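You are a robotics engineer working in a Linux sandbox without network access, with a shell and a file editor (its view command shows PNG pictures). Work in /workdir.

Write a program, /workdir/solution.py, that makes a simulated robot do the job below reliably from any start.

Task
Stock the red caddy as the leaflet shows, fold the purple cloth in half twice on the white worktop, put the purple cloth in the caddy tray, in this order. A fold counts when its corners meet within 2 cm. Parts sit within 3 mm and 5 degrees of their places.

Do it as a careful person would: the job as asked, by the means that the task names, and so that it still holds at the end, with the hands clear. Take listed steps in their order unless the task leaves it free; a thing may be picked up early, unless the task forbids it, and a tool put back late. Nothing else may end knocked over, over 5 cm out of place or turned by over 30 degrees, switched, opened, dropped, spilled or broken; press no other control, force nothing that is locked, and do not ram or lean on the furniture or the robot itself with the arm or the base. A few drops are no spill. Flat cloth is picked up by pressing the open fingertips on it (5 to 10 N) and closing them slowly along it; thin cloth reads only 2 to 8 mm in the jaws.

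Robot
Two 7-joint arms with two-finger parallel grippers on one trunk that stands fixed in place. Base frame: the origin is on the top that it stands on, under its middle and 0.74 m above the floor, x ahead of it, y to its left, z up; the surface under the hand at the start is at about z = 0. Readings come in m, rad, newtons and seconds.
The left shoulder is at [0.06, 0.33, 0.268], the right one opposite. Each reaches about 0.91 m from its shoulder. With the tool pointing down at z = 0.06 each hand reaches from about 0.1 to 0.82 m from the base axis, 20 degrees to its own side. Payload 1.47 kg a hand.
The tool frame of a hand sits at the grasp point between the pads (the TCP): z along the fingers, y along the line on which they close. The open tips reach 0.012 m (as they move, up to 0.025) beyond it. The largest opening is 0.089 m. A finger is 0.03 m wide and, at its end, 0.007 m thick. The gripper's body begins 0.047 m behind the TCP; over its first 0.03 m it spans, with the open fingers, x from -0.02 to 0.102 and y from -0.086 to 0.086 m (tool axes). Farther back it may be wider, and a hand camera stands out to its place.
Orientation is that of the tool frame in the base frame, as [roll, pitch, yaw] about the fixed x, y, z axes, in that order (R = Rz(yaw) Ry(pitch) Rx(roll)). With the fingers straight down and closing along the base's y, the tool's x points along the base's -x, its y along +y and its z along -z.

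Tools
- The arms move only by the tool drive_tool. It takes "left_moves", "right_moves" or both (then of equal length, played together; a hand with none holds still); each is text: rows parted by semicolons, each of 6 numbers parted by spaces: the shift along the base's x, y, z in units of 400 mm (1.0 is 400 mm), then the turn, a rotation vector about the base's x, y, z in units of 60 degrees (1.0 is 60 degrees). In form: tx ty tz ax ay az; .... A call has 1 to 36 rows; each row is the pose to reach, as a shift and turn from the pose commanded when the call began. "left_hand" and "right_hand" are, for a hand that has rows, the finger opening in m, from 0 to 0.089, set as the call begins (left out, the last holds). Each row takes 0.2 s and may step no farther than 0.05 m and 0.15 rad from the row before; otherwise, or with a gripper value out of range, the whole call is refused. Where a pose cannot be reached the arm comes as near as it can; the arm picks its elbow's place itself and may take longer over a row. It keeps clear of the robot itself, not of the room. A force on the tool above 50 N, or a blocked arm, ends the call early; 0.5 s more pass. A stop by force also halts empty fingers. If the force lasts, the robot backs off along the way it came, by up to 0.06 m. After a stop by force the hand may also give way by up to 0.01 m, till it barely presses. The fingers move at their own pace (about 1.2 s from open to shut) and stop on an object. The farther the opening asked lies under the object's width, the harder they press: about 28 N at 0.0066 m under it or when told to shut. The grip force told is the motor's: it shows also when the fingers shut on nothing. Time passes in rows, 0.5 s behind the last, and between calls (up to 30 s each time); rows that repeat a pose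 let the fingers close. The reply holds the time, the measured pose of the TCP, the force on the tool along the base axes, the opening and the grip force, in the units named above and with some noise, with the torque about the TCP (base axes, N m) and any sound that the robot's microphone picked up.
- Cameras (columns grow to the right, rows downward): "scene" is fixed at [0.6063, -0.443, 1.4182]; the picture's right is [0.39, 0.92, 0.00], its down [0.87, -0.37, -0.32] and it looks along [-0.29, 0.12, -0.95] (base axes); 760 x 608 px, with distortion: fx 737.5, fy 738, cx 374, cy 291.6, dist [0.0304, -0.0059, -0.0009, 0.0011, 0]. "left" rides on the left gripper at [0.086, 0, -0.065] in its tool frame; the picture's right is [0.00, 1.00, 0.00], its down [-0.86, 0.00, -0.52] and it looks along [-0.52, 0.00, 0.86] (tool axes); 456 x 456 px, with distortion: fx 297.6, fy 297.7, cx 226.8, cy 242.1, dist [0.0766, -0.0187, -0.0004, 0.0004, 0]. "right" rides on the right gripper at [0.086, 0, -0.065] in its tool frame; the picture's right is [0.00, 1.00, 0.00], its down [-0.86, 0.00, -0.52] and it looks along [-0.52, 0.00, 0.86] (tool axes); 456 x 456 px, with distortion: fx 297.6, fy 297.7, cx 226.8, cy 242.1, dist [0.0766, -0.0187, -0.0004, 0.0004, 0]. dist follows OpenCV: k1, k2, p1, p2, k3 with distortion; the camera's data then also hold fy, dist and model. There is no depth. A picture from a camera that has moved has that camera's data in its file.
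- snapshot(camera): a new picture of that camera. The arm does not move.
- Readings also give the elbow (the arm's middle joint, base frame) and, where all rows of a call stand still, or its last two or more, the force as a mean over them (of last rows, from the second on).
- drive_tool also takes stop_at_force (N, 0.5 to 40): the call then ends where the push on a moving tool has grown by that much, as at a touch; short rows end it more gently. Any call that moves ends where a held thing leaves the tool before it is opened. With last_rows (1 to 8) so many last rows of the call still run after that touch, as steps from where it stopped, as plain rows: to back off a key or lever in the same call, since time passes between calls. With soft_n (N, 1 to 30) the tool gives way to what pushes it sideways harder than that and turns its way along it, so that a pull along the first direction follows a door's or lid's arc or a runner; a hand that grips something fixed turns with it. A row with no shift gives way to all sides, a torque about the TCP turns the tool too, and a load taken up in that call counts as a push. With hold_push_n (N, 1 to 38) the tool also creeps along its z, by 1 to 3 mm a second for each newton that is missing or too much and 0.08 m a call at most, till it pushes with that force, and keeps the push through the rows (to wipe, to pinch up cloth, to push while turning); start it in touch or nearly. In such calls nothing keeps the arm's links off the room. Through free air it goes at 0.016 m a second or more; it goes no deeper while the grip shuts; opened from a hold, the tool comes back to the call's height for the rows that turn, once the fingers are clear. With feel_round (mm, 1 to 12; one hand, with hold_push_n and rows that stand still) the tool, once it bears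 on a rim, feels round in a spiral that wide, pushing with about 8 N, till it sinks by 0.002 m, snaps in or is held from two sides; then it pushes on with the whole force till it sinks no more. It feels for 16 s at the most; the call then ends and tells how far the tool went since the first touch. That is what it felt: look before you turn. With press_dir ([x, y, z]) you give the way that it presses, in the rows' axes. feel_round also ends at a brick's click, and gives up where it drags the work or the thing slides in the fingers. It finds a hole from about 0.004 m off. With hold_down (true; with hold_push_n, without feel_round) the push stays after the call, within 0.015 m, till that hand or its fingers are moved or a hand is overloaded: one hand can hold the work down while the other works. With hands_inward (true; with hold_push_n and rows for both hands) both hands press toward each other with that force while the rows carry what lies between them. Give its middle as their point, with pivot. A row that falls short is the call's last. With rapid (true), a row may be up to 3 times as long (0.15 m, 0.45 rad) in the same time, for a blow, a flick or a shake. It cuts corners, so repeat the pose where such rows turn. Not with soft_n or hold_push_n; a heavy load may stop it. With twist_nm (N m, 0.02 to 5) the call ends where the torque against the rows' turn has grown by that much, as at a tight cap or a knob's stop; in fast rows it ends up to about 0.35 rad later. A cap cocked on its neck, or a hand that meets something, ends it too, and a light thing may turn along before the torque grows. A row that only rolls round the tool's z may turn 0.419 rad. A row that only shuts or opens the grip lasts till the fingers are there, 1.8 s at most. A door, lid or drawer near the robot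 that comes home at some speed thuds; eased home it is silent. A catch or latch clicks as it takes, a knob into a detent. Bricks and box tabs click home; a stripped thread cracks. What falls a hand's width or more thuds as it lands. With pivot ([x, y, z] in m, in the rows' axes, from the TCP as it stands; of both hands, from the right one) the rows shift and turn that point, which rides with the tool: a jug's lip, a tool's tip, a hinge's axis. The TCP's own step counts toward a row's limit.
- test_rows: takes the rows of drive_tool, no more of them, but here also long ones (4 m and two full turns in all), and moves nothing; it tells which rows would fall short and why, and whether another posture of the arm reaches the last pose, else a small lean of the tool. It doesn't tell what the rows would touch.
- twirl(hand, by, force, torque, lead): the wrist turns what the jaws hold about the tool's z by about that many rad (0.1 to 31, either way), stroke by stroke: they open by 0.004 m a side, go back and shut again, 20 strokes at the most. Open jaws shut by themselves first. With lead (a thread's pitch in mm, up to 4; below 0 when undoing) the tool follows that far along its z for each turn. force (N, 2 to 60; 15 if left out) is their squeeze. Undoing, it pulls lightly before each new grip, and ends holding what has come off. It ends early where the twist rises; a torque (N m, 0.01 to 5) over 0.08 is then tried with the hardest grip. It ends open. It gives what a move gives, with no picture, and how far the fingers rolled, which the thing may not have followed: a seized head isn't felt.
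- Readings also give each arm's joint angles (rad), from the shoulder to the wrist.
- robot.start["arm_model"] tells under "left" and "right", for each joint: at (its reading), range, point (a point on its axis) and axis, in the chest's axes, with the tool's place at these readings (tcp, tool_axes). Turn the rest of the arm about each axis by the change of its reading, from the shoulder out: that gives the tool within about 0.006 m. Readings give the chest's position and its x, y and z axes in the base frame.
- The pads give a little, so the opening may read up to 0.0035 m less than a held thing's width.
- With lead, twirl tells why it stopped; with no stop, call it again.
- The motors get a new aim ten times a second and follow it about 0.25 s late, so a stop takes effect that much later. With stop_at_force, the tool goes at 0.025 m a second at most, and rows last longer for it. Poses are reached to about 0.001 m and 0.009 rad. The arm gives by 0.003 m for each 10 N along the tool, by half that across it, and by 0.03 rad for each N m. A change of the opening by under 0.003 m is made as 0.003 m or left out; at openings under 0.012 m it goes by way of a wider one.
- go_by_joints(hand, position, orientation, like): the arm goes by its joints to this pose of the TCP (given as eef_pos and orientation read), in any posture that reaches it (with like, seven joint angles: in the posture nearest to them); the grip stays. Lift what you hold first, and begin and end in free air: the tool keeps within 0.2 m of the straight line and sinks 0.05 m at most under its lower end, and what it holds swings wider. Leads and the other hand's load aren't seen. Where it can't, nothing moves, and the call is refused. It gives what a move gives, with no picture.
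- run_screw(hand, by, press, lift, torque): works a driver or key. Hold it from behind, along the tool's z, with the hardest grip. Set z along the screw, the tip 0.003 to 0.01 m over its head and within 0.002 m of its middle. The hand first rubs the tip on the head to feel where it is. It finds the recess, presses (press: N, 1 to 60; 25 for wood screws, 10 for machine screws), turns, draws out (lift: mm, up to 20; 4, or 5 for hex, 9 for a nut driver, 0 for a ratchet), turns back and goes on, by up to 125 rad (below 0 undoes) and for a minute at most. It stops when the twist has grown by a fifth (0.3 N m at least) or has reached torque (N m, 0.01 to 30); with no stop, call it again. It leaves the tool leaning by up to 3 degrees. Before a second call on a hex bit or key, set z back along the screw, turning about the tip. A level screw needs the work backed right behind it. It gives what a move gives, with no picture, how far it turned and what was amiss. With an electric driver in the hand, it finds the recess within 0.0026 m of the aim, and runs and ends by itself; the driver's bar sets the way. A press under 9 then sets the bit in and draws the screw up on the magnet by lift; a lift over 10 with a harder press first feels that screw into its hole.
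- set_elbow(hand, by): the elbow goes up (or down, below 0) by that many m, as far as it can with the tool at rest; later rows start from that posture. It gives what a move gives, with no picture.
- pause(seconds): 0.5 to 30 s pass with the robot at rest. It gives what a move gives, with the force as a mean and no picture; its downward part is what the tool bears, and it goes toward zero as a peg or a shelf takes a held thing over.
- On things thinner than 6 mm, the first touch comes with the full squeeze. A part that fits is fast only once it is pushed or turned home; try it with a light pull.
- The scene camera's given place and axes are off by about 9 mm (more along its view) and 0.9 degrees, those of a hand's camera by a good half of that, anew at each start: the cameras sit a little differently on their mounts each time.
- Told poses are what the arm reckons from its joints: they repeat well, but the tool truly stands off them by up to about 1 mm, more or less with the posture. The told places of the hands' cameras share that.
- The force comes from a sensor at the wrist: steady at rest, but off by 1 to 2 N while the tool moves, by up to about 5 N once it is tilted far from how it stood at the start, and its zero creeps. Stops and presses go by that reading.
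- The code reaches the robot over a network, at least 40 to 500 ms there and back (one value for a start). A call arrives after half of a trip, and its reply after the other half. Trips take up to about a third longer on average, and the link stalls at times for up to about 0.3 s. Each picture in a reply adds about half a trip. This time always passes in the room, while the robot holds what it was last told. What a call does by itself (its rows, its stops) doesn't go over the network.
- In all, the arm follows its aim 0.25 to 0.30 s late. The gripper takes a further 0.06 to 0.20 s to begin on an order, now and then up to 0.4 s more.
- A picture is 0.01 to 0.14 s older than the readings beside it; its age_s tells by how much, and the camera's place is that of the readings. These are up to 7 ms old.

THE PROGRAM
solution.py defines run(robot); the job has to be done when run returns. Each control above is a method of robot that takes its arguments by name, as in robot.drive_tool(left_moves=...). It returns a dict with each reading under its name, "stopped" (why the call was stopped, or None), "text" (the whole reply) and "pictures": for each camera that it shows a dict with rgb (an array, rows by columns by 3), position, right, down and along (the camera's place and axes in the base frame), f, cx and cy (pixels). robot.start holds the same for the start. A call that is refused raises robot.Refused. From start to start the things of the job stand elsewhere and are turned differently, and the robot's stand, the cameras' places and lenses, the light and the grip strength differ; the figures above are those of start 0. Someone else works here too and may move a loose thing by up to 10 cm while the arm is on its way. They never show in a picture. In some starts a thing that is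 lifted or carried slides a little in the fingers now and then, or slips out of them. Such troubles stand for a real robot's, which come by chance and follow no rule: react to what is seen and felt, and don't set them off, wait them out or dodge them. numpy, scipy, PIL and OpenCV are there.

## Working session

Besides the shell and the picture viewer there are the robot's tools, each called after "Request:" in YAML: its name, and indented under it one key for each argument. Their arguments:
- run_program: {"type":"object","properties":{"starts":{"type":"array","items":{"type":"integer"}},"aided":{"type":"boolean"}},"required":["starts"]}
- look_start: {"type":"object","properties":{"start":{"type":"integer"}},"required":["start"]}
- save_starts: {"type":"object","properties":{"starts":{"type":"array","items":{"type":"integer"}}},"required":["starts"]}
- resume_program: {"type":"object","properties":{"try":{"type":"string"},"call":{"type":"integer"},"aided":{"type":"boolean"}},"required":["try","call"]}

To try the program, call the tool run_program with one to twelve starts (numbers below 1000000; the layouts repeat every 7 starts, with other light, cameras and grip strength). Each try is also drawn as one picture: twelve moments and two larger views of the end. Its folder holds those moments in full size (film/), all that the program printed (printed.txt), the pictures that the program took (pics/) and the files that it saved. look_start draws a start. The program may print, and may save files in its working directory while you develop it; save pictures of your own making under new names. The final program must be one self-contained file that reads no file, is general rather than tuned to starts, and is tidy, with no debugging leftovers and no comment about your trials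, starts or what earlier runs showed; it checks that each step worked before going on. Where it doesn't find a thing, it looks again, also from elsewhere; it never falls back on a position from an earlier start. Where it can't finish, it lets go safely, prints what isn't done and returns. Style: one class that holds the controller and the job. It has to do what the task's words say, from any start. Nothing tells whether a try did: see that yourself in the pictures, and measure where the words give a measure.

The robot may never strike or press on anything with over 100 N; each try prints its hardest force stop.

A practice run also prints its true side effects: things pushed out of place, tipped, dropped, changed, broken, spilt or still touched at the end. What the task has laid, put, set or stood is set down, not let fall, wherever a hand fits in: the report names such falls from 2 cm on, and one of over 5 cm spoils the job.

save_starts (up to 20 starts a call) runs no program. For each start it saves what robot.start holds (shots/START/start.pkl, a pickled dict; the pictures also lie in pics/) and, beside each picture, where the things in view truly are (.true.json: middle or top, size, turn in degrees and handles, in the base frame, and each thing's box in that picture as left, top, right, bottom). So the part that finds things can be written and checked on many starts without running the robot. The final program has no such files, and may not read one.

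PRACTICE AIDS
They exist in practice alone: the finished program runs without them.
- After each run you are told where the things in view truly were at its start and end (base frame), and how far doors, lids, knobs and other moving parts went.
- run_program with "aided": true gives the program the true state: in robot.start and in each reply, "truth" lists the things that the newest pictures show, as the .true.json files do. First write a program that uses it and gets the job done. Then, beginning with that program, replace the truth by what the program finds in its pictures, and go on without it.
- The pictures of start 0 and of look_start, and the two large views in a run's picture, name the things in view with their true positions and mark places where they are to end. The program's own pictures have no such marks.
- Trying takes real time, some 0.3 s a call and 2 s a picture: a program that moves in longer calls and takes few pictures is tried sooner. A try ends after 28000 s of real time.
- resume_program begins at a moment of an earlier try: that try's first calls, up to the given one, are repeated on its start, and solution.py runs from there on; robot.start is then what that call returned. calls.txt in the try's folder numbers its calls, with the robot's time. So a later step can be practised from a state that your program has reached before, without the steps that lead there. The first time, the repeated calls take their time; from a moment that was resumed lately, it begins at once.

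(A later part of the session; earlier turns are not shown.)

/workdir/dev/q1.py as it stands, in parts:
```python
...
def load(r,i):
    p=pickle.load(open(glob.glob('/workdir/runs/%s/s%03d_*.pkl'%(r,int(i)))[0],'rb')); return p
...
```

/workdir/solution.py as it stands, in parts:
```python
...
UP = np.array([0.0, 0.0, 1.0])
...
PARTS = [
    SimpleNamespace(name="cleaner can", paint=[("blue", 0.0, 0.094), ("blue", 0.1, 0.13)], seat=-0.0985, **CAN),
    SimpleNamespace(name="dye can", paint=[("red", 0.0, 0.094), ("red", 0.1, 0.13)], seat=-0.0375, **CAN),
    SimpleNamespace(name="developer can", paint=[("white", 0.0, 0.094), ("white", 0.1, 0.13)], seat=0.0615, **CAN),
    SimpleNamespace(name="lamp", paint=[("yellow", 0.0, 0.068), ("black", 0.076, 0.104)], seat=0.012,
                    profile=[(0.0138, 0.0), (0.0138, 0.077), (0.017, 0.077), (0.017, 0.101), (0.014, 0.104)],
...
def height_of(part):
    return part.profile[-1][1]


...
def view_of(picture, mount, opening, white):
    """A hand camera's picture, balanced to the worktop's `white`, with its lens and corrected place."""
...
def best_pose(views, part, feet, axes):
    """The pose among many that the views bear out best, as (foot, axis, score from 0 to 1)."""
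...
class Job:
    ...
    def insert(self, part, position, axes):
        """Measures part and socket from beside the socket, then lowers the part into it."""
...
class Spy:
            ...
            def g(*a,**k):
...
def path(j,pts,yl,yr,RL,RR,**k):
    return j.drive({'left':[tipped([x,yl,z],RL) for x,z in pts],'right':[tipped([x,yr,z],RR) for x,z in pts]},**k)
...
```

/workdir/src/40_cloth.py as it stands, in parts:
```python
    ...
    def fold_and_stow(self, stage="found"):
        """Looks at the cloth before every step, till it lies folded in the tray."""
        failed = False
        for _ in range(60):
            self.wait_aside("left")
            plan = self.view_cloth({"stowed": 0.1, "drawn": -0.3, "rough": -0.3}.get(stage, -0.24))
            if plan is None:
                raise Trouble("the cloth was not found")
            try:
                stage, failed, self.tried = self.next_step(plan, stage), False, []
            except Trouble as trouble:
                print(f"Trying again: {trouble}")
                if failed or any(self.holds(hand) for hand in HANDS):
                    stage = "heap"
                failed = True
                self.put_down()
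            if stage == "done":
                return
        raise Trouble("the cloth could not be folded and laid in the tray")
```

```bash
cd /workdir; cat src/10_vision.py
```

```text
# ---------------------------------------------------------------- pictures

def view_of(picture, mount, opening, white):
    """A hand camera's picture, balanced to the worktop's `white`, with its lens and corrected place."""
    told_axes = Rotation.from_matrix(np.column_stack([picture[k] for k in ("right", "down", "along")])).as_matrix()
    view = SimpleNamespace(
        rgb=np.asarray(picture["rgb"], np.float32) / np.float32(white),
        focal=np.array([picture["f"], picture["fy"]]), middle=np.array([picture["cx"], picture["cy"]]),
        dist=np.array(picture["dist"], float), told=(np.array(picture["position"], float), told_axes))
    remount(view, mount)
    covered = np.zeros(view.rgb.shape[:2], np.uint8)
    for low, high in hand_boxes(opening)[:6]:
        corners = np.stack(np.meshgrid(*zip(low, high)), -1).reshape(-1, 3)
        pixels = project(view, view.told[0] + (corners - CAMERA_AT) @ CAMERA_AXES.T @ told_axes.T)
        cv2.fillConvexPoly(covered, cv2.convexHull(pixels.astype(np.int32)), 1)
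    view.free = cv2.dilate(covered, np.ones((11, 11), np.uint8)) == 0
    view.free[[0, 1, -2, -1], :] = view.free[:, [0, 1, -2, -1]] = False
    hue, tint, light = cv2.split(cv2.cvtColor(cv2.GaussianBlur(view.rgb, (0, 0), 0.8), cv2.COLOR_RGB2HSV))
    view.masks = {name: ((hue - low) % 360 < high - low) & (tint > least) & (light > 0.1)
                  for name, (low, high, least) in HUES.items()}
    view.masks["black"] = (light < 0.42) & (tint < 0.45)
    view.masks["white"] = (light > 0.4) & (tint < 0.3) & ~view.masks["purple"]
    return view


def remount(view, mount):
    """Sets a view's camera off its told place by `mount`: a shift and a turn in the camera's axes."""
    view.eye = view.told[0] + view.told[1] @ mount[:3]
    view.axes = view.told[1] @ turn(mount[3:])


def project(view, points):
    ahead = (points - view.eye) @ view.axes
    depth = np.maximum(ahead[..., 2], 1e-3)
    x, y = np.clip(ahead[..., 0] / depth, -9, 9), np.clip(ahead[..., 1] / depth, -9, 9)
    k1, k2, p1, p2 = view.dist[:4]
    square = np.minimum(x * x + y * y, 1.6)
    gain = 1 + k1 * square + k2 * square ** 2
    return np.stack([x * gain + 2 * p1 * x * y + p2 * (square + 2 * x * x),
                     y * gain + 2 * p2 * x * y + p1 * (square + 2 * y * y)], -1) * view.focal + view.middle


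def pick(image, pixels):
    """The image's nearest values at the pixels; beyond its border, the border's."""
    column = np.clip(np.rint(pixels[..., 0]), 0, image.shape[1] - 1).astype(np.intp)
    row = np.clip(np.rint(pixels[..., 1]), 0, image.shape[0] - 1).astype(np.intp)
    return image[row, column]


def sample(image, pixels):
    """The image's interpolated values at a two-dimensional array of pixels."""
    return cv2.remap(np.asarray(image, np.float32), pixels.astype(np.float32), None, cv2.INTER_LINEAR,
                     borderMode=cv2.BORDER_REPLICATE)


def plan_grid(low, high, step, z):
    """Level points: x grows with the row and y with the column."""
    x, y = np.meshgrid(np.arange(low[0], high[0], step), np.arange(low[1], high[1], step), indexing="ij")
    return np.dstack([x, y, np.full_like(x, z)])


def white_of(view):
    """The colour of the bare worktop in a view that shows enough of it."""
    pixels = project(view, plan_grid((0.0, -0.8), (0.38, 0.38), 0.01, 0.0))
    colours = pick(view.rgb, pixels)[pick(view.free, pixels)]
    plain = colours[colours.min(1) > 0.62 * colours.max(1)]
    return np.median(plain[plain.sum(1) >= np.percentile(plain.sum(1), 50)], axis=0)


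def peak(curves):
    """Where each row is highest, to a fraction of a step, and how high."""
    best = np.clip(curves.argmax(1), 1, curves.shape[1] - 2)
    before, top, after = (curves[np.arange(len(curves)), best + k] for k in (-1, 0, 1))
    return best + np.clip(0.5 * (before - after) / np.minimum(before - 2 * top + after, -1e-9), -1, 1), top


def across(view, points, tangents):
    """The pixels of points on curves, and the curves' normals in the picture."""
    pixels = project(view, points)
    along = unit(project(view, points + 1e-3 * tangents) - pixels)
    return pixels, np.stack([along[..., 1], -along[..., 0]], -1)


# ---------------------------------------------------------------- the caddy

def rough_caddy(view):
    """(x, y, yaw) of the caddy from its red tray beside its dark row of sockets, or None."""
    step = 0.006
    grid = plan_grid((-0.2, -0.6), (0.6, 0.6), step, 0.025)
    pixels = project(view, grid)
    red, dark, white = (np.float32(pick(view.masks[name] & view.free, pixels)) for name in ("red", "black", "white"))
    offsets = plan_grid((-0.3, -0.3), (0.301, 0.301), step, 0.0)
    best = (0.0, None)
    for yaw in range(-180, 180, 4):
        x, y = offsets @ heading(yaw), np.abs(offsets @ heading(yaw + 90))
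        tray = np.float32((x > TRAY[0]) & (x < TRAY[1]) & (y < TRAY[3]))
        row = np.float32((np.abs(x) < TRAY[0]) & (y < TRAY[3]))
        score = sum(cv2.filter2D(image, -1, kernel, borderType=cv2.BORDER_CONSTANT)
                    for image, kernel in ((red - white, tray), (dark - white - red / 2, row))) / tray.sum()
        at = np.unravel_index(score.argmax(), score.shape)
        if score[at] > best[0]:
            best = (score[at], np.r_[grid[at][:2], yaw])
    return best[1] if best[0] > 0.5 else None


def rim_points(caddy, parts, out=0.0):
    """Points on the sockets' rims (or `out` beyond them), except where neighbouring rims touch."""
    angles = np.radians([a for a in range(0, 360, 6) if abs(a % 180 - 90) > 22])
    return np.concatenate([on_caddy(caddy, np.multiply.outer(np.cos(angles), part.ring + out),
                                    part.seat + np.multiply.outer(np.sin(angles), part.ring + out), RIM_Z)
                           for part in parts])


def match_rims(view, caddy, parts, spread):
    """The caddy's place, within `spread` of the given one, at which the rims show best; and how well."""
    grid = plan_grid(caddy[:2] - 0.2, caddy[:2] + 0.2, 0.001, RIM_Z)
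    pixels = project(view, grid)
    light = cv2.GaussianBlur(sample(view.rgb.max(2), pixels), (0, 0), 0.8)
    ridge = cv2.morphologyEx(light, cv2.MORPH_TOPHAT, cv2.getStructuringElement(cv2.MORPH_ELLIPSE, (7, 7)))
    ridge = np.minimum(ridge / 0.12, 1.0) * pick(view.free, pixels)
    shifts = plan_grid((-spread, -spread), (spread, spread), 0.001, 0.0).reshape(-1, 3)
    best = (-1.0, None)
    for yaw in caddy[2] + np.arange(-400 * spread, 400 * spread + 0.1, 1.0):
        cells = (rim_points(np.r_[caddy[:2], yaw], parts) + shifts[:, None] - grid[0, 0]) / 0.001
        scores = pick(ridge, cells[..., 1::-1]).mean(1)
        if scores.max() > best[0]:
            best = (scores.max(), np.r_[caddy[:2] + shifts[scores.argmax(), :2], yaw])
    return best[1], best[0]


def measure_rims(view, caddy, parts, hidden=None):
    """Which of the rim points show clearly, and the pixels at which they truly lie."""
    step = 0.00025
    outs = np.arange(-18, 19) * step
    pixels = project(view, rim_points(caddy, parts, outs))
    slope = ndimage.gaussian_filter1d(sample(view.rgb.max(2), pixels), 1.5, axis=1, order=1)
    (inner, rise), (outer, fall) = peak(slope[:, :21]), peak(-slope[:, 16:])
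    outer += 16
    clear = pick(view.free if hidden is None else view.free & ~hidden, pixels).all(1)
    good = np.flatnonzero(clear & (np.minimum(rise, fall) > 0.006) & (np.abs((outer - inner) * step - 0.003) < 0.0012))
    share = ((inner + outer)[good] / 2 / (len(outs) - 1))[:, None]
    return good, pixels[good, 0] * (1 - share) + pixels[good, -1] * share


def rim_misses(view, caddy, parts, good, pixels):
    """How far, in pixels across the rims, the measured points lie from the modelled ones."""
    points = rim_points(caddy, parts)[good]
    outward = rim_points(caddy, parts, 1.0)[good] - points
    modelled, normals = across(view, points, np.cross(UP, outward))
    return np.sum((pixels - modelled) * normals, axis=1)


def fit_caddy(views, caddy, parts):
    """The camera's mounting error and the caddy's place that fit the rims in several views, and the misfit."""
    found = []
    for view in views:
        place, score = match_rims(view, caddy, parts, 0.022)
        if score > 0.45:
            found.append((view, measure_rims(view, place, parts)))

    def misses(values):
        for view, _ in found:
            remount(view, values[:6])
        rims = [rim_misses(view, values[6:], parts, *marks) for view, marks in found]
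        return np.concatenate(rims + [values[:3] / 0.005, values[3:6] / 0.012])

    if len(found) < 3:
        return None
    values = np.r_[np.zeros(6), caddy]
    for _ in range(2):
        fit = least_squares(misses, values, loss="soft_l1", f_scale=0.3, x_scale=[1e-3] * 8 + [0.1])
        values = fit.x
        misses(values)
        found = [(view, measure_rims(view, values[6:], parts)) for view, _ in found]
    return values[:6], values[6:], float(np.median(np.abs(fit.fun)))


def refit_caddy(view, caddy, parts, hidden=None):
    """The caddy's place corrected by the rims in one view, or None if too little of them shows there."""
    place = match_rims(view, caddy, parts, 0.003)[0]
    for _ in range(2):
        marks = measure_rims(view, place, parts, hidden)
        if len(marks[0]) < 15:
            return None
        place = least_squares(
            lambda v: np.r_[rim_misses(view, v, parts, *marks), (v - caddy) / (0.005, 0.005, 0.1)],
            place, loss="soft_l1", f_scale=0.3, x_scale=[1e-3, 1e-3, 0.1]).x
    return place if np.median(np.abs(rim_misses(view, place, parts, *marks))) < 0.5 else None


# ---------------------------------------------------------------- the parts

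def facing(view, feet, axes):
    """For parts at `feet`: the ways toward the camera and sideways, and the camera's distance and height."""
    to_eye = view.eye - feet
    height = np.sum(to_eye * axes, -1, keepdims=True)
    level = to_eye - height * axes
    return unit(level), np.cross(axes, unit(level)), np.linalg.norm(level, axis=-1, keepdims=True), height


def paint_share(view, part, feet, axes):
    """For each of many poses: how much of the part's colours shows there, and whether it is in sight."""
    toward = facing(view, feet, axes)[0]
    shares, sights = [], []
    for colour, low, high in part.paint:
        heights = np.linspace(low, high, int((high - low) / 0.015) + 3)[1:-1]
        pixels = project(view, feet[:, None] + heights[:, None] * axes[:, None]
                         + radius_at(part, heights)[:, None] * toward[:, None])
        shares.append(pick(view.masks[colour], pixels))
        sights.append(pick(view.free, pixels))
    shares, sights = np.hstack(shares), np.hstack(sights)
    return (shares & sights).sum(1) / np.maximum(sights.sum(1), 1), sights.mean(1) > 0.6


def edge_share(view, part, feet, axes):
    """For each of many poses: how much of the part's outline the picture's edges follow."""
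    if not hasattr(view, "edges"):
        logs = cv2.GaussianBlur(np.log(view.rgb + 0.15), (0, 0), 0.9)
        gx, gy = cv2.Sobel(logs, -1, 1, 0, scale=1 / 8), cv2.Sobel(logs, -1, 0, 1, scale=1 / 8)
        xx, xy, yy = (cv2.GaussianBlur(g.sum(2), (0, 0), 1.2) for g in (gx * gx, gx * gy, gy * gy))
        view.edges = np.dstack([xx - yy, 2 * xy]) / (xx + yy + 4e-4)[..., None] * view.free[..., None]
    toward, side, distance, eye_height = (v[:, None] for v in facing(view, feet, axes))
    feet, axes, top = feet[:, None], axes[:, None], height_of(part)
    heights = np.tile(np.linspace(0.06, 0.94, 7) * top, 2)[:, None]
    radii = radius_at(part, heights)
    cosine = np.minimum(radii / distance, 1.0)
    points = [feet + heights * axes + radii * (cosine * toward + np.repeat([[1], [-1]], 7, 0) * side
                                               * np.sqrt(1 - cosine ** 2))]
    tangents = [np.broadcast_to(axes, points[0].shape)]
    angles = np.radians([[-55], [-28], [0], [28], [55]])
    for radius, height, sign in [(*part.profile[0], np.where(eye_height < 0, -1, 1)),
                                 (*part.profile[-1], np.where(eye_height > top, -1, 1)),
                                 *((*line, 1) for line in part.lines)]:
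        points.append(feet + height * axes + radius * (sign * np.cos(angles) * toward + np.sin(angles) * side))
        tangents.append(np.cos(angles) * side - sign * np.sin(angles) * toward)
    pixels, normals = across(view, np.concatenate(points, 1), np.concatenate(tangents, 1))
    edges = pick(view.edges, pixels)
    follows = edges[..., 0] * (normals[..., 0] ** 2 - normals[..., 1] ** 2) + edges[..., 1] * 2 * normals.prod(-1)
    starts = [0, 7, *range(14, follows.shape[1], 5)]
    sums, counts = (np.add.reduceat(np.float32(a), starts, axis=1) for a in (follows, pick(view.free, pixels)))
    return (np.sqrt(np.maximum(sums, 0.0) * counts).sum(1) / np.maximum(counts.sum(1), 20)) ** 2


def best_pose(views, part, feet, axes):
    """The pose among many that the views bear out best, as (foot, axis, score from 0 to 1)."""
    colour, low, high = part.paint[0]
    hinted = np.zeros(len(feet), bool)
    for view in views:
        hinted |= pick(view.masks[colour] & view.free, project(view, feet + (0.3 * low + 0.7 * high) * axes))
    if hinted.any():
        feet, axes = feet[hinted], axes[hinted]
    total, count = np.zeros(len(feet)), np.zeros(len(feet))
    for view in views:
        for first in range(0, len(feet), 40000):
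            some = np.arange(first, min(first + 40000, len(feet)))
            paint, sight = paint_share(view, part, feet[some], axes[some])
            count[some] += sight
            likely = sight & (paint > 0.4)
            total[some[likely]] += paint[likely] * edge_share(view, part, feet[some[likely]], axes[some[likely]])
    scores = total / np.maximum(count, min(len(views), 2))
    best = scores.argmax()
    return feet[best], axes[best], float(scores[best])


def standing_poses(places):
    return places, np.tile(UP, (len(places), 1))


def lying_poses(part, places, rises, every):
    """A part on its side with its middle over each place, on supports of these heights, turned every so often."""
    axes = np.array([heading(degrees) for degrees in range(0, 360, every)])
    middles = (places[:, None] + np.outer(np.add(rises, part.grip / 2), UP)).reshape(-1, 1, 3)
    return (middles - axes * height_of(part) / 2).reshape(-1, 3), np.tile(axes, (len(middles), 1))


def fit_lying(views, part, foot, axis, floor):
    """Refines a fallen part's pose; either end may be propped up, but none lies under the floor."""
    length, dice = height_of(part), np.random.default_rng(0)

    def moved(ends, by):
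        ends = np.maximum(ends + by, (-9.0, -9.0, floor + part.grip / 2))
        way = unit(ends[..., 1, :] - ends[..., 0, :])
        return ends.mean(-2) - way * length / 2, way

    for spread in (0.012, 0.006, 0.003):
        shifts = dice.normal(0.0, spread, (12000, 2, 3)) * dice.uniform(0.0, 1.0, (12000, 1, 1)) * (1, 1, 1.5)
        foot, axis, score = best_pose(views, part, *moved(np.array([foot, foot + axis * length]), shifts))
    ends = np.array([foot, foot + axis * length])
    return (*fit_part(views, part, lambda v: moved(ends, v.reshape(2, 3)), np.full(6, 0.002), (3, 2))[:2], score)


def bent(foot, axis, about):
    """Makes poses of five values: a shift, and a turn across the axis about the point `about` up the part."""
    first = unit(np.cross(axis, UP if abs(axis[2]) < 0.7 else heading(0)))
    second = np.cross(axis, first)

    def pose_of(values):
        turned = unit(axis + values[3] * first + values[4] * second)
        return foot + values[:3] + about * (axis - turned), turned
    return pose_of


def outline(view, part, foot, axis):
    """The visible outline of a part as (height, radius, angle from the camera's side, runs round it)."""
    distance, eye_height = (float(v[0]) for v in facing(view, foot, axis)[2:])
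    corners = np.array([(0.0, 0.0), *part.profile, (0.0, height_of(part))])
    normals = unit(np.diff(corners, axis=0)[:, ::-1] * (1, -1))
    angles = np.radians(np.arange(5, 360, 10))
    marks = []
    for k, (radius, height) in enumerate(corners[1:-1]):
        to_eye = np.c_[distance * np.cos(angles) - radius, np.full(len(angles), eye_height - height)]
        fronts = unit(to_eye) @ normals[k:k + 2].T
        marks += [(height, radius, a, 1) for a in angles[fronts.prod(1) < -0.004]]
    for radius, height in part.lines:
        if view.focal[0] * distance / (distance ** 2 + (eye_height - height) ** 2) > 1200:
            marks += [(height, radius, a, 1) for a in np.radians(np.arange(-48, 49, 6))]
    for (radius, low), (upper, high) in zip(part.profile, part.profile[1:]):
        if radius == upper and distance > 1.2 * radius:
            marks += [(height, radius, sign * np.arccos(radius / distance), 0)
                      for height in np.arange(low + 0.004, high - 0.003, 0.004) for sign in (1, -1)]
    marks = np.array(marks)
    points = np.c_[marks[:, 1] * np.cos(marks[:, 2]), marks[:, 1] * np.sin(marks[:, 2]), marks[:, 0]]
    rays = points[:, None] + np.arange(0.002, 0.1, 0.003)[:, None] * unit((distance, 0, eye_height) - points)[:, None]
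    return marks[(np.hypot(rays[..., 0], rays[..., 1]) > radius_at(part, rays[..., 2]) - 0.0003).all(1)]


def outline_pixels(view, marks, foot, axis):
    toward, side = facing(view, foot, axis)[:2]
    height, radius, angle, circle = marks.T[..., None]
    return across(view, foot + height * axis + radius * (np.cos(angle) * toward + np.sin(angle) * side),
                  np.where(circle > 0, np.cos(angle) * side - np.sin(angle) * toward, axis))


def fit_part(views, part, pose_of, spreads, reaches=(5, 3, 2)):
    """Fits the outline; `pose_of` makes (foot, axis) of values that are expected within `spreads` of zero.

    Returns the foot, the axis and the share of the outline that lies on edges.
    """
    values = np.zeros(len(spreads))
    for reach in reaches:
        found = []
        for view in views:
            marks = outline(view, part, *pose_of(values))
            pixels, normals = outline_pixels(view, marks, *pose_of(values))
            offsets = np.arange(-2 * reach - 4, 2 * reach + 5) / 2
            strips = pixels[:, None] + offsets[:, None] * normals[:, None]
            slope = np.linalg.norm(ndimage.gaussian_filter1d(sample(view.rgb, strips), 1.6, axis=1, order=1), axis=2)
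            at, strength = peak((np.sqrt(slope) * np.exp(-0.5 * (offsets / (0.8 * reach + 0.5)) ** 2))[:, 3:-3])
            edge = pixels + (offsets[3] + at / 2)[:, None] * normals
            shown = pick(view.free, pixels)
            found.append((view, marks[shown], edge[shown], np.clip((strength[shown] - 0.05) / 0.08, 0.0, 1.0)))

        def misses(trial, weighted=True):
            rows = []
            for view, marks, edge, weight in found:
                pixels, normals = outline_pixels(view, marks, *pose_of(trial))
                rows.append(np.sum((edge - pixels) * normals, axis=1) * (weight if weighted else 1.0))
            return np.concatenate(rows + [0.5 * trial / spreads] * weighted)

        values = least_squares(misses, values, loss="cauchy", f_scale=reach / 4, x_scale=spreads).x
    held = (np.abs(misses(values, False)) < 1.0) & (np.concatenate([weight for *_, weight in found]) > 0.2)
    return (*pose_of(values), held.sum() / max(len(held), 30))


def covered_by(view, part, foot, axis):
    """The pixels that a part hides."""
    toward, side = facing(view, foot, axis)[:2]
    angles = np.radians(np.arange(0, 360, 20))[:, None]
    points = np.vstack([foot + height * axis + (radius + 0.002) * (np.cos(angles) * toward + np.sin(angles) * side)
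                        for radius, height in part.profile])
    mask = np.zeros(view.free.shape, np.uint8)
    cv2.fillConvexPoly(mask, cv2.convexHull(project(view, points).astype(np.int32)), 1)
    return mask > 0
```

```bash
cd /workdir; cat mk.sh mkf.sh mkc.sh; echo ----; cat dev/f1.py; echo ----; cat dev/p4.py; echo ---; cat dev/f4.py; echo ---; cat dev/rs.sh; cat /tmp/t2.py
```

```text
#!/bin/bash
cat "$@" > /workdir/solution.py
#!/bin/bash
cd /workdir; ./mk.sh src/*.py dev/model.py dev/cals.py dev/dbg.py dev/cl.py "$@"; python3 -c "import solution"
#!/bin/bash
cd /workdir; ./mk.sh src/00_head.py src/10_vision.py $(ls src/15_*.py 2>/dev/null) src/20_motion.py src/30_stock.py $(ls src/40_*.py 2>/dev/null) dev/model.py dev/cals.py dev/dbg.py dev/cl.py "$@"; python3 -c "import solution"
----
def run(robot):
    spy=Spy(robot); j=Job(spy); spy.limit=1900
    ctrace(j,spy)
    st=j.stock
    def st2(): st(); print('STOCKED',spy.last['time_s'],'real %.0f'%(time.time()-spy.t0),{h:[np.round(j.white[h],1).tolist(),np.round(j.mount[h],5).tolist(),np.round(j.caddy,5).tolist()] for h in HANDS})
    j.stock=st2
    try: j.run()
    except TimeoutError as e: print('GAVE UP',e)
    print('real %.0f'%(time.time()-spy.t0))
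----
import os,re
LIMIT=2400
KINDS={110:('lay_out',2,'left'),111:('stretch',3,'right'),112:('fold_first',2,'left'),113:('fold_first',1,'right'),114:('lay_out',1,'right'),115:('stretch',2,'left')}
KINDS.update({n:('stow',1,'right') for n in range(116,119)})
KINDS.update({119:('fold_second',1,'left'),120:('fold_second',2,'right')})
---
import os,re
def run(robot):
    global SLOWLY
    n=int(re.search(r'start(\d+)',os.getcwd()).group(1)); kind=KINDS.get(n)
    spy=Spy(robot); j=Job(spy); spy.limit=LIMIT; print('KIND',kind)
    ctrace(j,spy)
    st=j.stock
    def st2(): st(); print('STOCKED',spy.last['time_s'],'real %.0f'%(time.time()-spy.t0),{h:[np.round(j.white[h],1).tolist(),np.round(j.mount[h],5).tolist(),np.round(j.caddy,5).tolist()] for h in HANDS})
    j.stock=st2
    if kind:
        where,count,hand=kind; seen=[0]; tw=j.tow
        def tow(poses,step,rest):
            if spy.tag==where or where=='any':
                seen[0]+=1
                if seen[0]==count:
                    if where=='stow': tw({h:w[:5] for h,w in poses.items()},step,0)
                    else: tw(poses,step,rest)
                    j.set_jaws(hand,0.03); j.set_jaws(hand,0.0); raise Trouble('INJECTED')
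            tw(poses,step,rest)
        j.tow=tow
        if where=='narrow':
            good=SLOWLY; SLOWLY=(0.037,0.033,0.029,0.024,0.018,0.012); sp=j.spread
            def sp2(p,a):
                global SLOWLY
                if not a: SLOWLY=good
                sp(p,a)
            j.spread=sp2
    try: j.run()
    except TimeoutError as e: print('GAVE UP',e)
    print('real %.0f'%(time.time()-spy.t0))
---
#!/bin/bash
for d in "$@"; do echo "== $(basename $d) $(grep KIND $d/log.txt) $(grep -o 'STOCKED [0-9]*' $d/log.txt) | $(tail -2 $d/log.txt | tr '\n' ' ' | cut -c1-70)"
sed -n '/STOCKED/,$p' $d/log.txt | python3 -c "
import sys,re
o=[];last=''
for l in sys.stdin:
    if '] view' in l: last=l
    m=re.search(r'\[(\d+) s(\d+)\] next_step view (\w+) -> (\w+)',l)
    if m: o.append('%s(%s)'%(m.group(4),m.group(1)))
    m=re.search(r'stretch  -> 0.(\d\d\d)',l)
    if m: o.append('s'+m.group(1))
    m=re.search(r'view .*gaps \[ *(\d+) +(\d+) +(\d+)\]',l)
    if m and (int(m.group(3))<45 or int(m.group(2))<30): o.append('g%s/%s'%(m.group(2),m.group(3)))
    if l.startswith('Trying'): o.append('!'+l[14:44].strip())
    if 'SHORT' in l: o.append('SHORT')
    if 'REFUSED' in l: o.append('REF')
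    if 'SOUND' in l: o.append('SOUND')
print('   ',' '.join(o))"; done
import sys,time; sys.path.insert(0,'/workdir')
import numpy as np, pickle, glob, builtins
from solution import *
print=builtins.print
rows=pickle.load(open('/tmp/held.pkl','rb'))
P={'cleaner can':0,'dye can':1,'developer can':2,'pocket lamp':3,'marking crayon':4}
def search(view,part,position,axes,foot,axis,slides,tilts,asides):
    pads = float((UP * 0.008 - foot) @ axis)
    slide, tilt, aside = (g.reshape(-1, 1) for g in np.meshgrid(slides,np.radians(tilts),asides))
    sideways = np.cross((0, 1, 0), axis)
    tilted = np.cos(tilt)*axis + np.sin(tilt) * sideways
    feet = foot + pads * axis - (pads + slide) * tilted + aside * sideways
    f,a,sc = best_pose([view], part, position + feet @ axes.T, tilted @ axes.T)
    f,a,share = fit_part([view], part, bent(f, a, pads), np.array([0.0005, 0.0005, 0.001, 0.01, 0.01]) if len(asides)<4 else np.array([0.002, 0.002, 0.002, 0.03, 0.03]), reaches=(3, 2))
    return f,a,sc,share
k=0
for f,n,w,c,t,lean in rows:
    big=c[2]>0.006
    k+=1
    if lean>3 or (not big and (k%12 or c[2]<-0.003)): continue
    p=pickle.load(open(f,'rb')); s=p['state']; e=p['extra']; part=PARTS[P[n]]
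    view=view_of(p,e['mount']['right'],w,e['white']['right'])
    pos=np.array(s['right_eef_pos']); R=Rotation.from_euler('xyz',s['right_orientation']).as_matrix()
    foot=UP*(height_of(part)-part.depth); axis=-UP
    tr=[x for x in p['truth'] if x['name']==n][0]; out=''
    for args in ((np.arange(-0.004,0.02,0.0007),np.arange(-5,5.1,0.5),(-0.0008,0,0.0008)),(np.arange(-0.004,0.028,0.0015),np.arange(-33,33.1,1.5),np.arange(-0.021,0.0211,0.0015))):
        t0=time.time(); ff,a,sc,sh=search(view,part,pos,R,foot,axis,*args)
        err=(ff+a*height_of(part)/2-tr['centre'])@R
        out+=' | sc %.2f sh %.2f err %s tilt %.0f'%(sc,sh,np.round(err*1000).astype(int),np.degrees(np.arccos(a[2])))
    print(f[18:-10],n[:5],np.round(c*1000).astype(int),t,out,'%.1fs'%(time.time()-t0))
```

```bash
cd /workdir; python3 - <<'E'
import re
p='src/40_cloth.py'; s=open(p).read()
s=s.replace('''        failed = False
        for _ in range(60):''','''        failed, self.tried = False, []
        for _ in range(60):''')
open(p,'w').write(s)
E
./mk.sh src/*.py
cat > /tmp/t3.py <<'E'
import sys,time; sys.path.insert(0,'/workdir')
import numpy as np, pickle, glob, builtins
from solution import *
from multiprocessing import Pool
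print=builtins.print
rows=pickle.load(open('/tmp/held.pkl','rb'))
P={'cleaner can':0,'dye can':1,'developer can':2,'pocket lamp':3,'marking crayon':4}
def search(view,part,position,axes,foot,axis,slides,tilts,asides):
    pads = float((UP * 0.008 - foot) @ axis)
    slide, tilt, aside = (g.reshape(-1, 1) for g in np.meshgrid(slides,np.radians(tilts),asides))
    sideways = np.cross((0, 1, 0), axis)
    tilted = np.cos(tilt)*axis + np.sin(tilt) * sideways
    feet = foot + pads * axis - (pads + slide) * tilted + aside * sideways
    return best_pose([view], part, position + feet @ axes.T, tilted @ axes.T)
def one(r):
    f,n,w,c,t,lean=r
    p=pickle.load(open(f,'rb')); s=p['state']; e=p['extra']; part=PARTS[P[n]]
    view=view_of(p,e['mount']['right'],w,e['white']['right'])
    pos=np.array(s['right_eef_pos']); R=Rotation.from_euler('xyz',s['right_orientation']).as_matrix()
    foot=UP*(height_of(part)-part.depth); axis=-UP
    tr=[x for x in p['truth'] if x['name']==n][0]; out=[]
    sl,asd=np.arange(-0.004,0.028,0.0015),np.arange(-0.021,0.0211,0.0015)
    for args in ((np.arange(-0.004,0.02,0.0007),np.arange(-5,5.1,0.5),(-0.0008,0,0.0008)),(sl,np.arange(-4.5,4.6,1.5),asd),(sl,np.arange(-33,33.1,1.5),asd)):
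        ff,a,sc=search(view,part,pos,R,foot,axis,*args)
        err=(ff+a*height_of(part)/2-tr['centre'])@R
        out.append((sc,err,np.degrees(np.arccos(a[2])),((ff-pos)@R-foot)))
    return f,n,w,c,t,out
if __name__=='__main__':
    rs=[r for r in rows if r[5]<=3 and r[3][2]>-0.003]
    print(len(rs))
    res=Pool(8).map(one,rs); pickle.dump(res,open('/tmp/t3.pkl','wb'))
    norm=[r for r in res if r[3][2]<=0.006]
    for n in P:
        a=np.array([[o[0] for o in r[5]] for r in norm if r[1]==n])
        print(n,len(a),'near min/p5/med',np.round(np.percentile(a[:,0],[0,5,50]),2),'shift-near max/p95',np.round(np.percentile(a[:,1]-a[:,0],[100,95]),2),'tilt-near',np.round(np.percentile(a[:,2]-a[:,0],[100,95]),2))
    for f,n,w,c,t,out in res:
        if c[2]>0.006: print(f[18:-10],n[:5],'w%.4f'%w,np.round(c*1000).astype(int),t,' | '.join('%.2f e%d t%d'%(o[0],np.linalg.norm(o[1])*1000,o[2]) for o in out))
E
nproc; python3 /tmp/t3.py
```

```text
2
215
cleaner can 32 near min/p5/med [0.58 0.63 0.84] shift-near max/p95 [0.14 0.1 ] tilt-near [0.14 0.11]
dye can 53 near min/p5/med [0.61 0.66 0.83] shift-near max/p95 [0.11 0.1 ] tilt-near [0.11 0.1 ]
developer can 18 near min/p5/med [0.8  0.86 0.94] shift-near max/p95 [0.08 0.07] tilt-near [0.08 0.07]
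pocket lamp 45 near min/p5/med [0.73 0.77 0.87] shift-near max/p95 [0.06 0.04] tilt-near [0.06 0.04]
marking crayon 51 near min/p5/med [0.66 0.7  0.87] shift-near max/p95 [0.04 0.01] tilt-near [0.04 0.01]
start70/s032 clean w0.0491 [ 6 -1 16] 1 0.58 e3 t3 | 0.74 e2 t0 | 0.74 e20 t30
start70/s034 clean w0.0491 [ 6 -1 16] 3 0.63 e3 t1 | 0.79 e1 t7 | 0.79 e1 t7
start73/s036 pocke w0.0332 [-9  0 21] 12 0.38 e6 t4 | 0.40 e4 t4 | 0.40 e4 t4
start76/s026 pocke w0.0331 [-3  1 22] 5 0.64 e3 t1 | 0.93 e1 t4 | 0.93 e1 t4
start78/s067 marki w0.0236 [1 0 8] 1 0.94 e2 t0 | 0.94 e1 t0 | 0.94 e1 t0
start85/s062 marki w0.0160 [ 0  1 16] 2 0.64 e2 t1 | 0.63 e2 t1 | 0.63 e2 t1
start89/s018 dye c w0.0471 [-3  1 21] 31 0.07 e25 t4 | 0.49 e23 t1 | 0.49 e19 t5
start91/s039 marki w0.0160 [-13  -1  16] 2 0.56 e13 t5 | 0.55 e12 t4 | 0.55 e16 t7
start103/s024 pocke w0.0333 [-1  0  6] 0 0.88 e0 t0 | 0.87 e0 t0 | 0.87 e0 t0
start109/s018 dye c w0.0499 [ 3  1 19] 1 0.91 e1 t0 | 0.89 e2 t0 | 0.89 e2 t0
start99/s023 devel w0.0493 [-18   0  18] 18 0.17 e17 t4 | 0.58 e21 t3 | 0.86 e1 t17
start110/s021 devel w0.0492 [12  1 20] 1 0.33 e21 t4 | 0.68 e1 t0 | 0.82 e17 t26
start111/s018 dye c w0.0512 [ 0 -1  8] 2 0.92 e1 t1 | 0.91 e1 t1 | 0.91 e1 t1
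start112/s018 dye c w0.0493 [ 8  1 20] 1 0.52 e22 t5 | 0.86 e2 t0 | 0.88 e15 t26
start116/s039 marki w0.0155 [15  0 21] 14 0.31 e15 t5 | 0.73 e5 t4 | 0.95 e4 t16
start118/s018 dye c w0.0512 [0 1 7] 2 0.88 e1 t1 | 0.88 e3 t0 | 0.88 e3 t0
```

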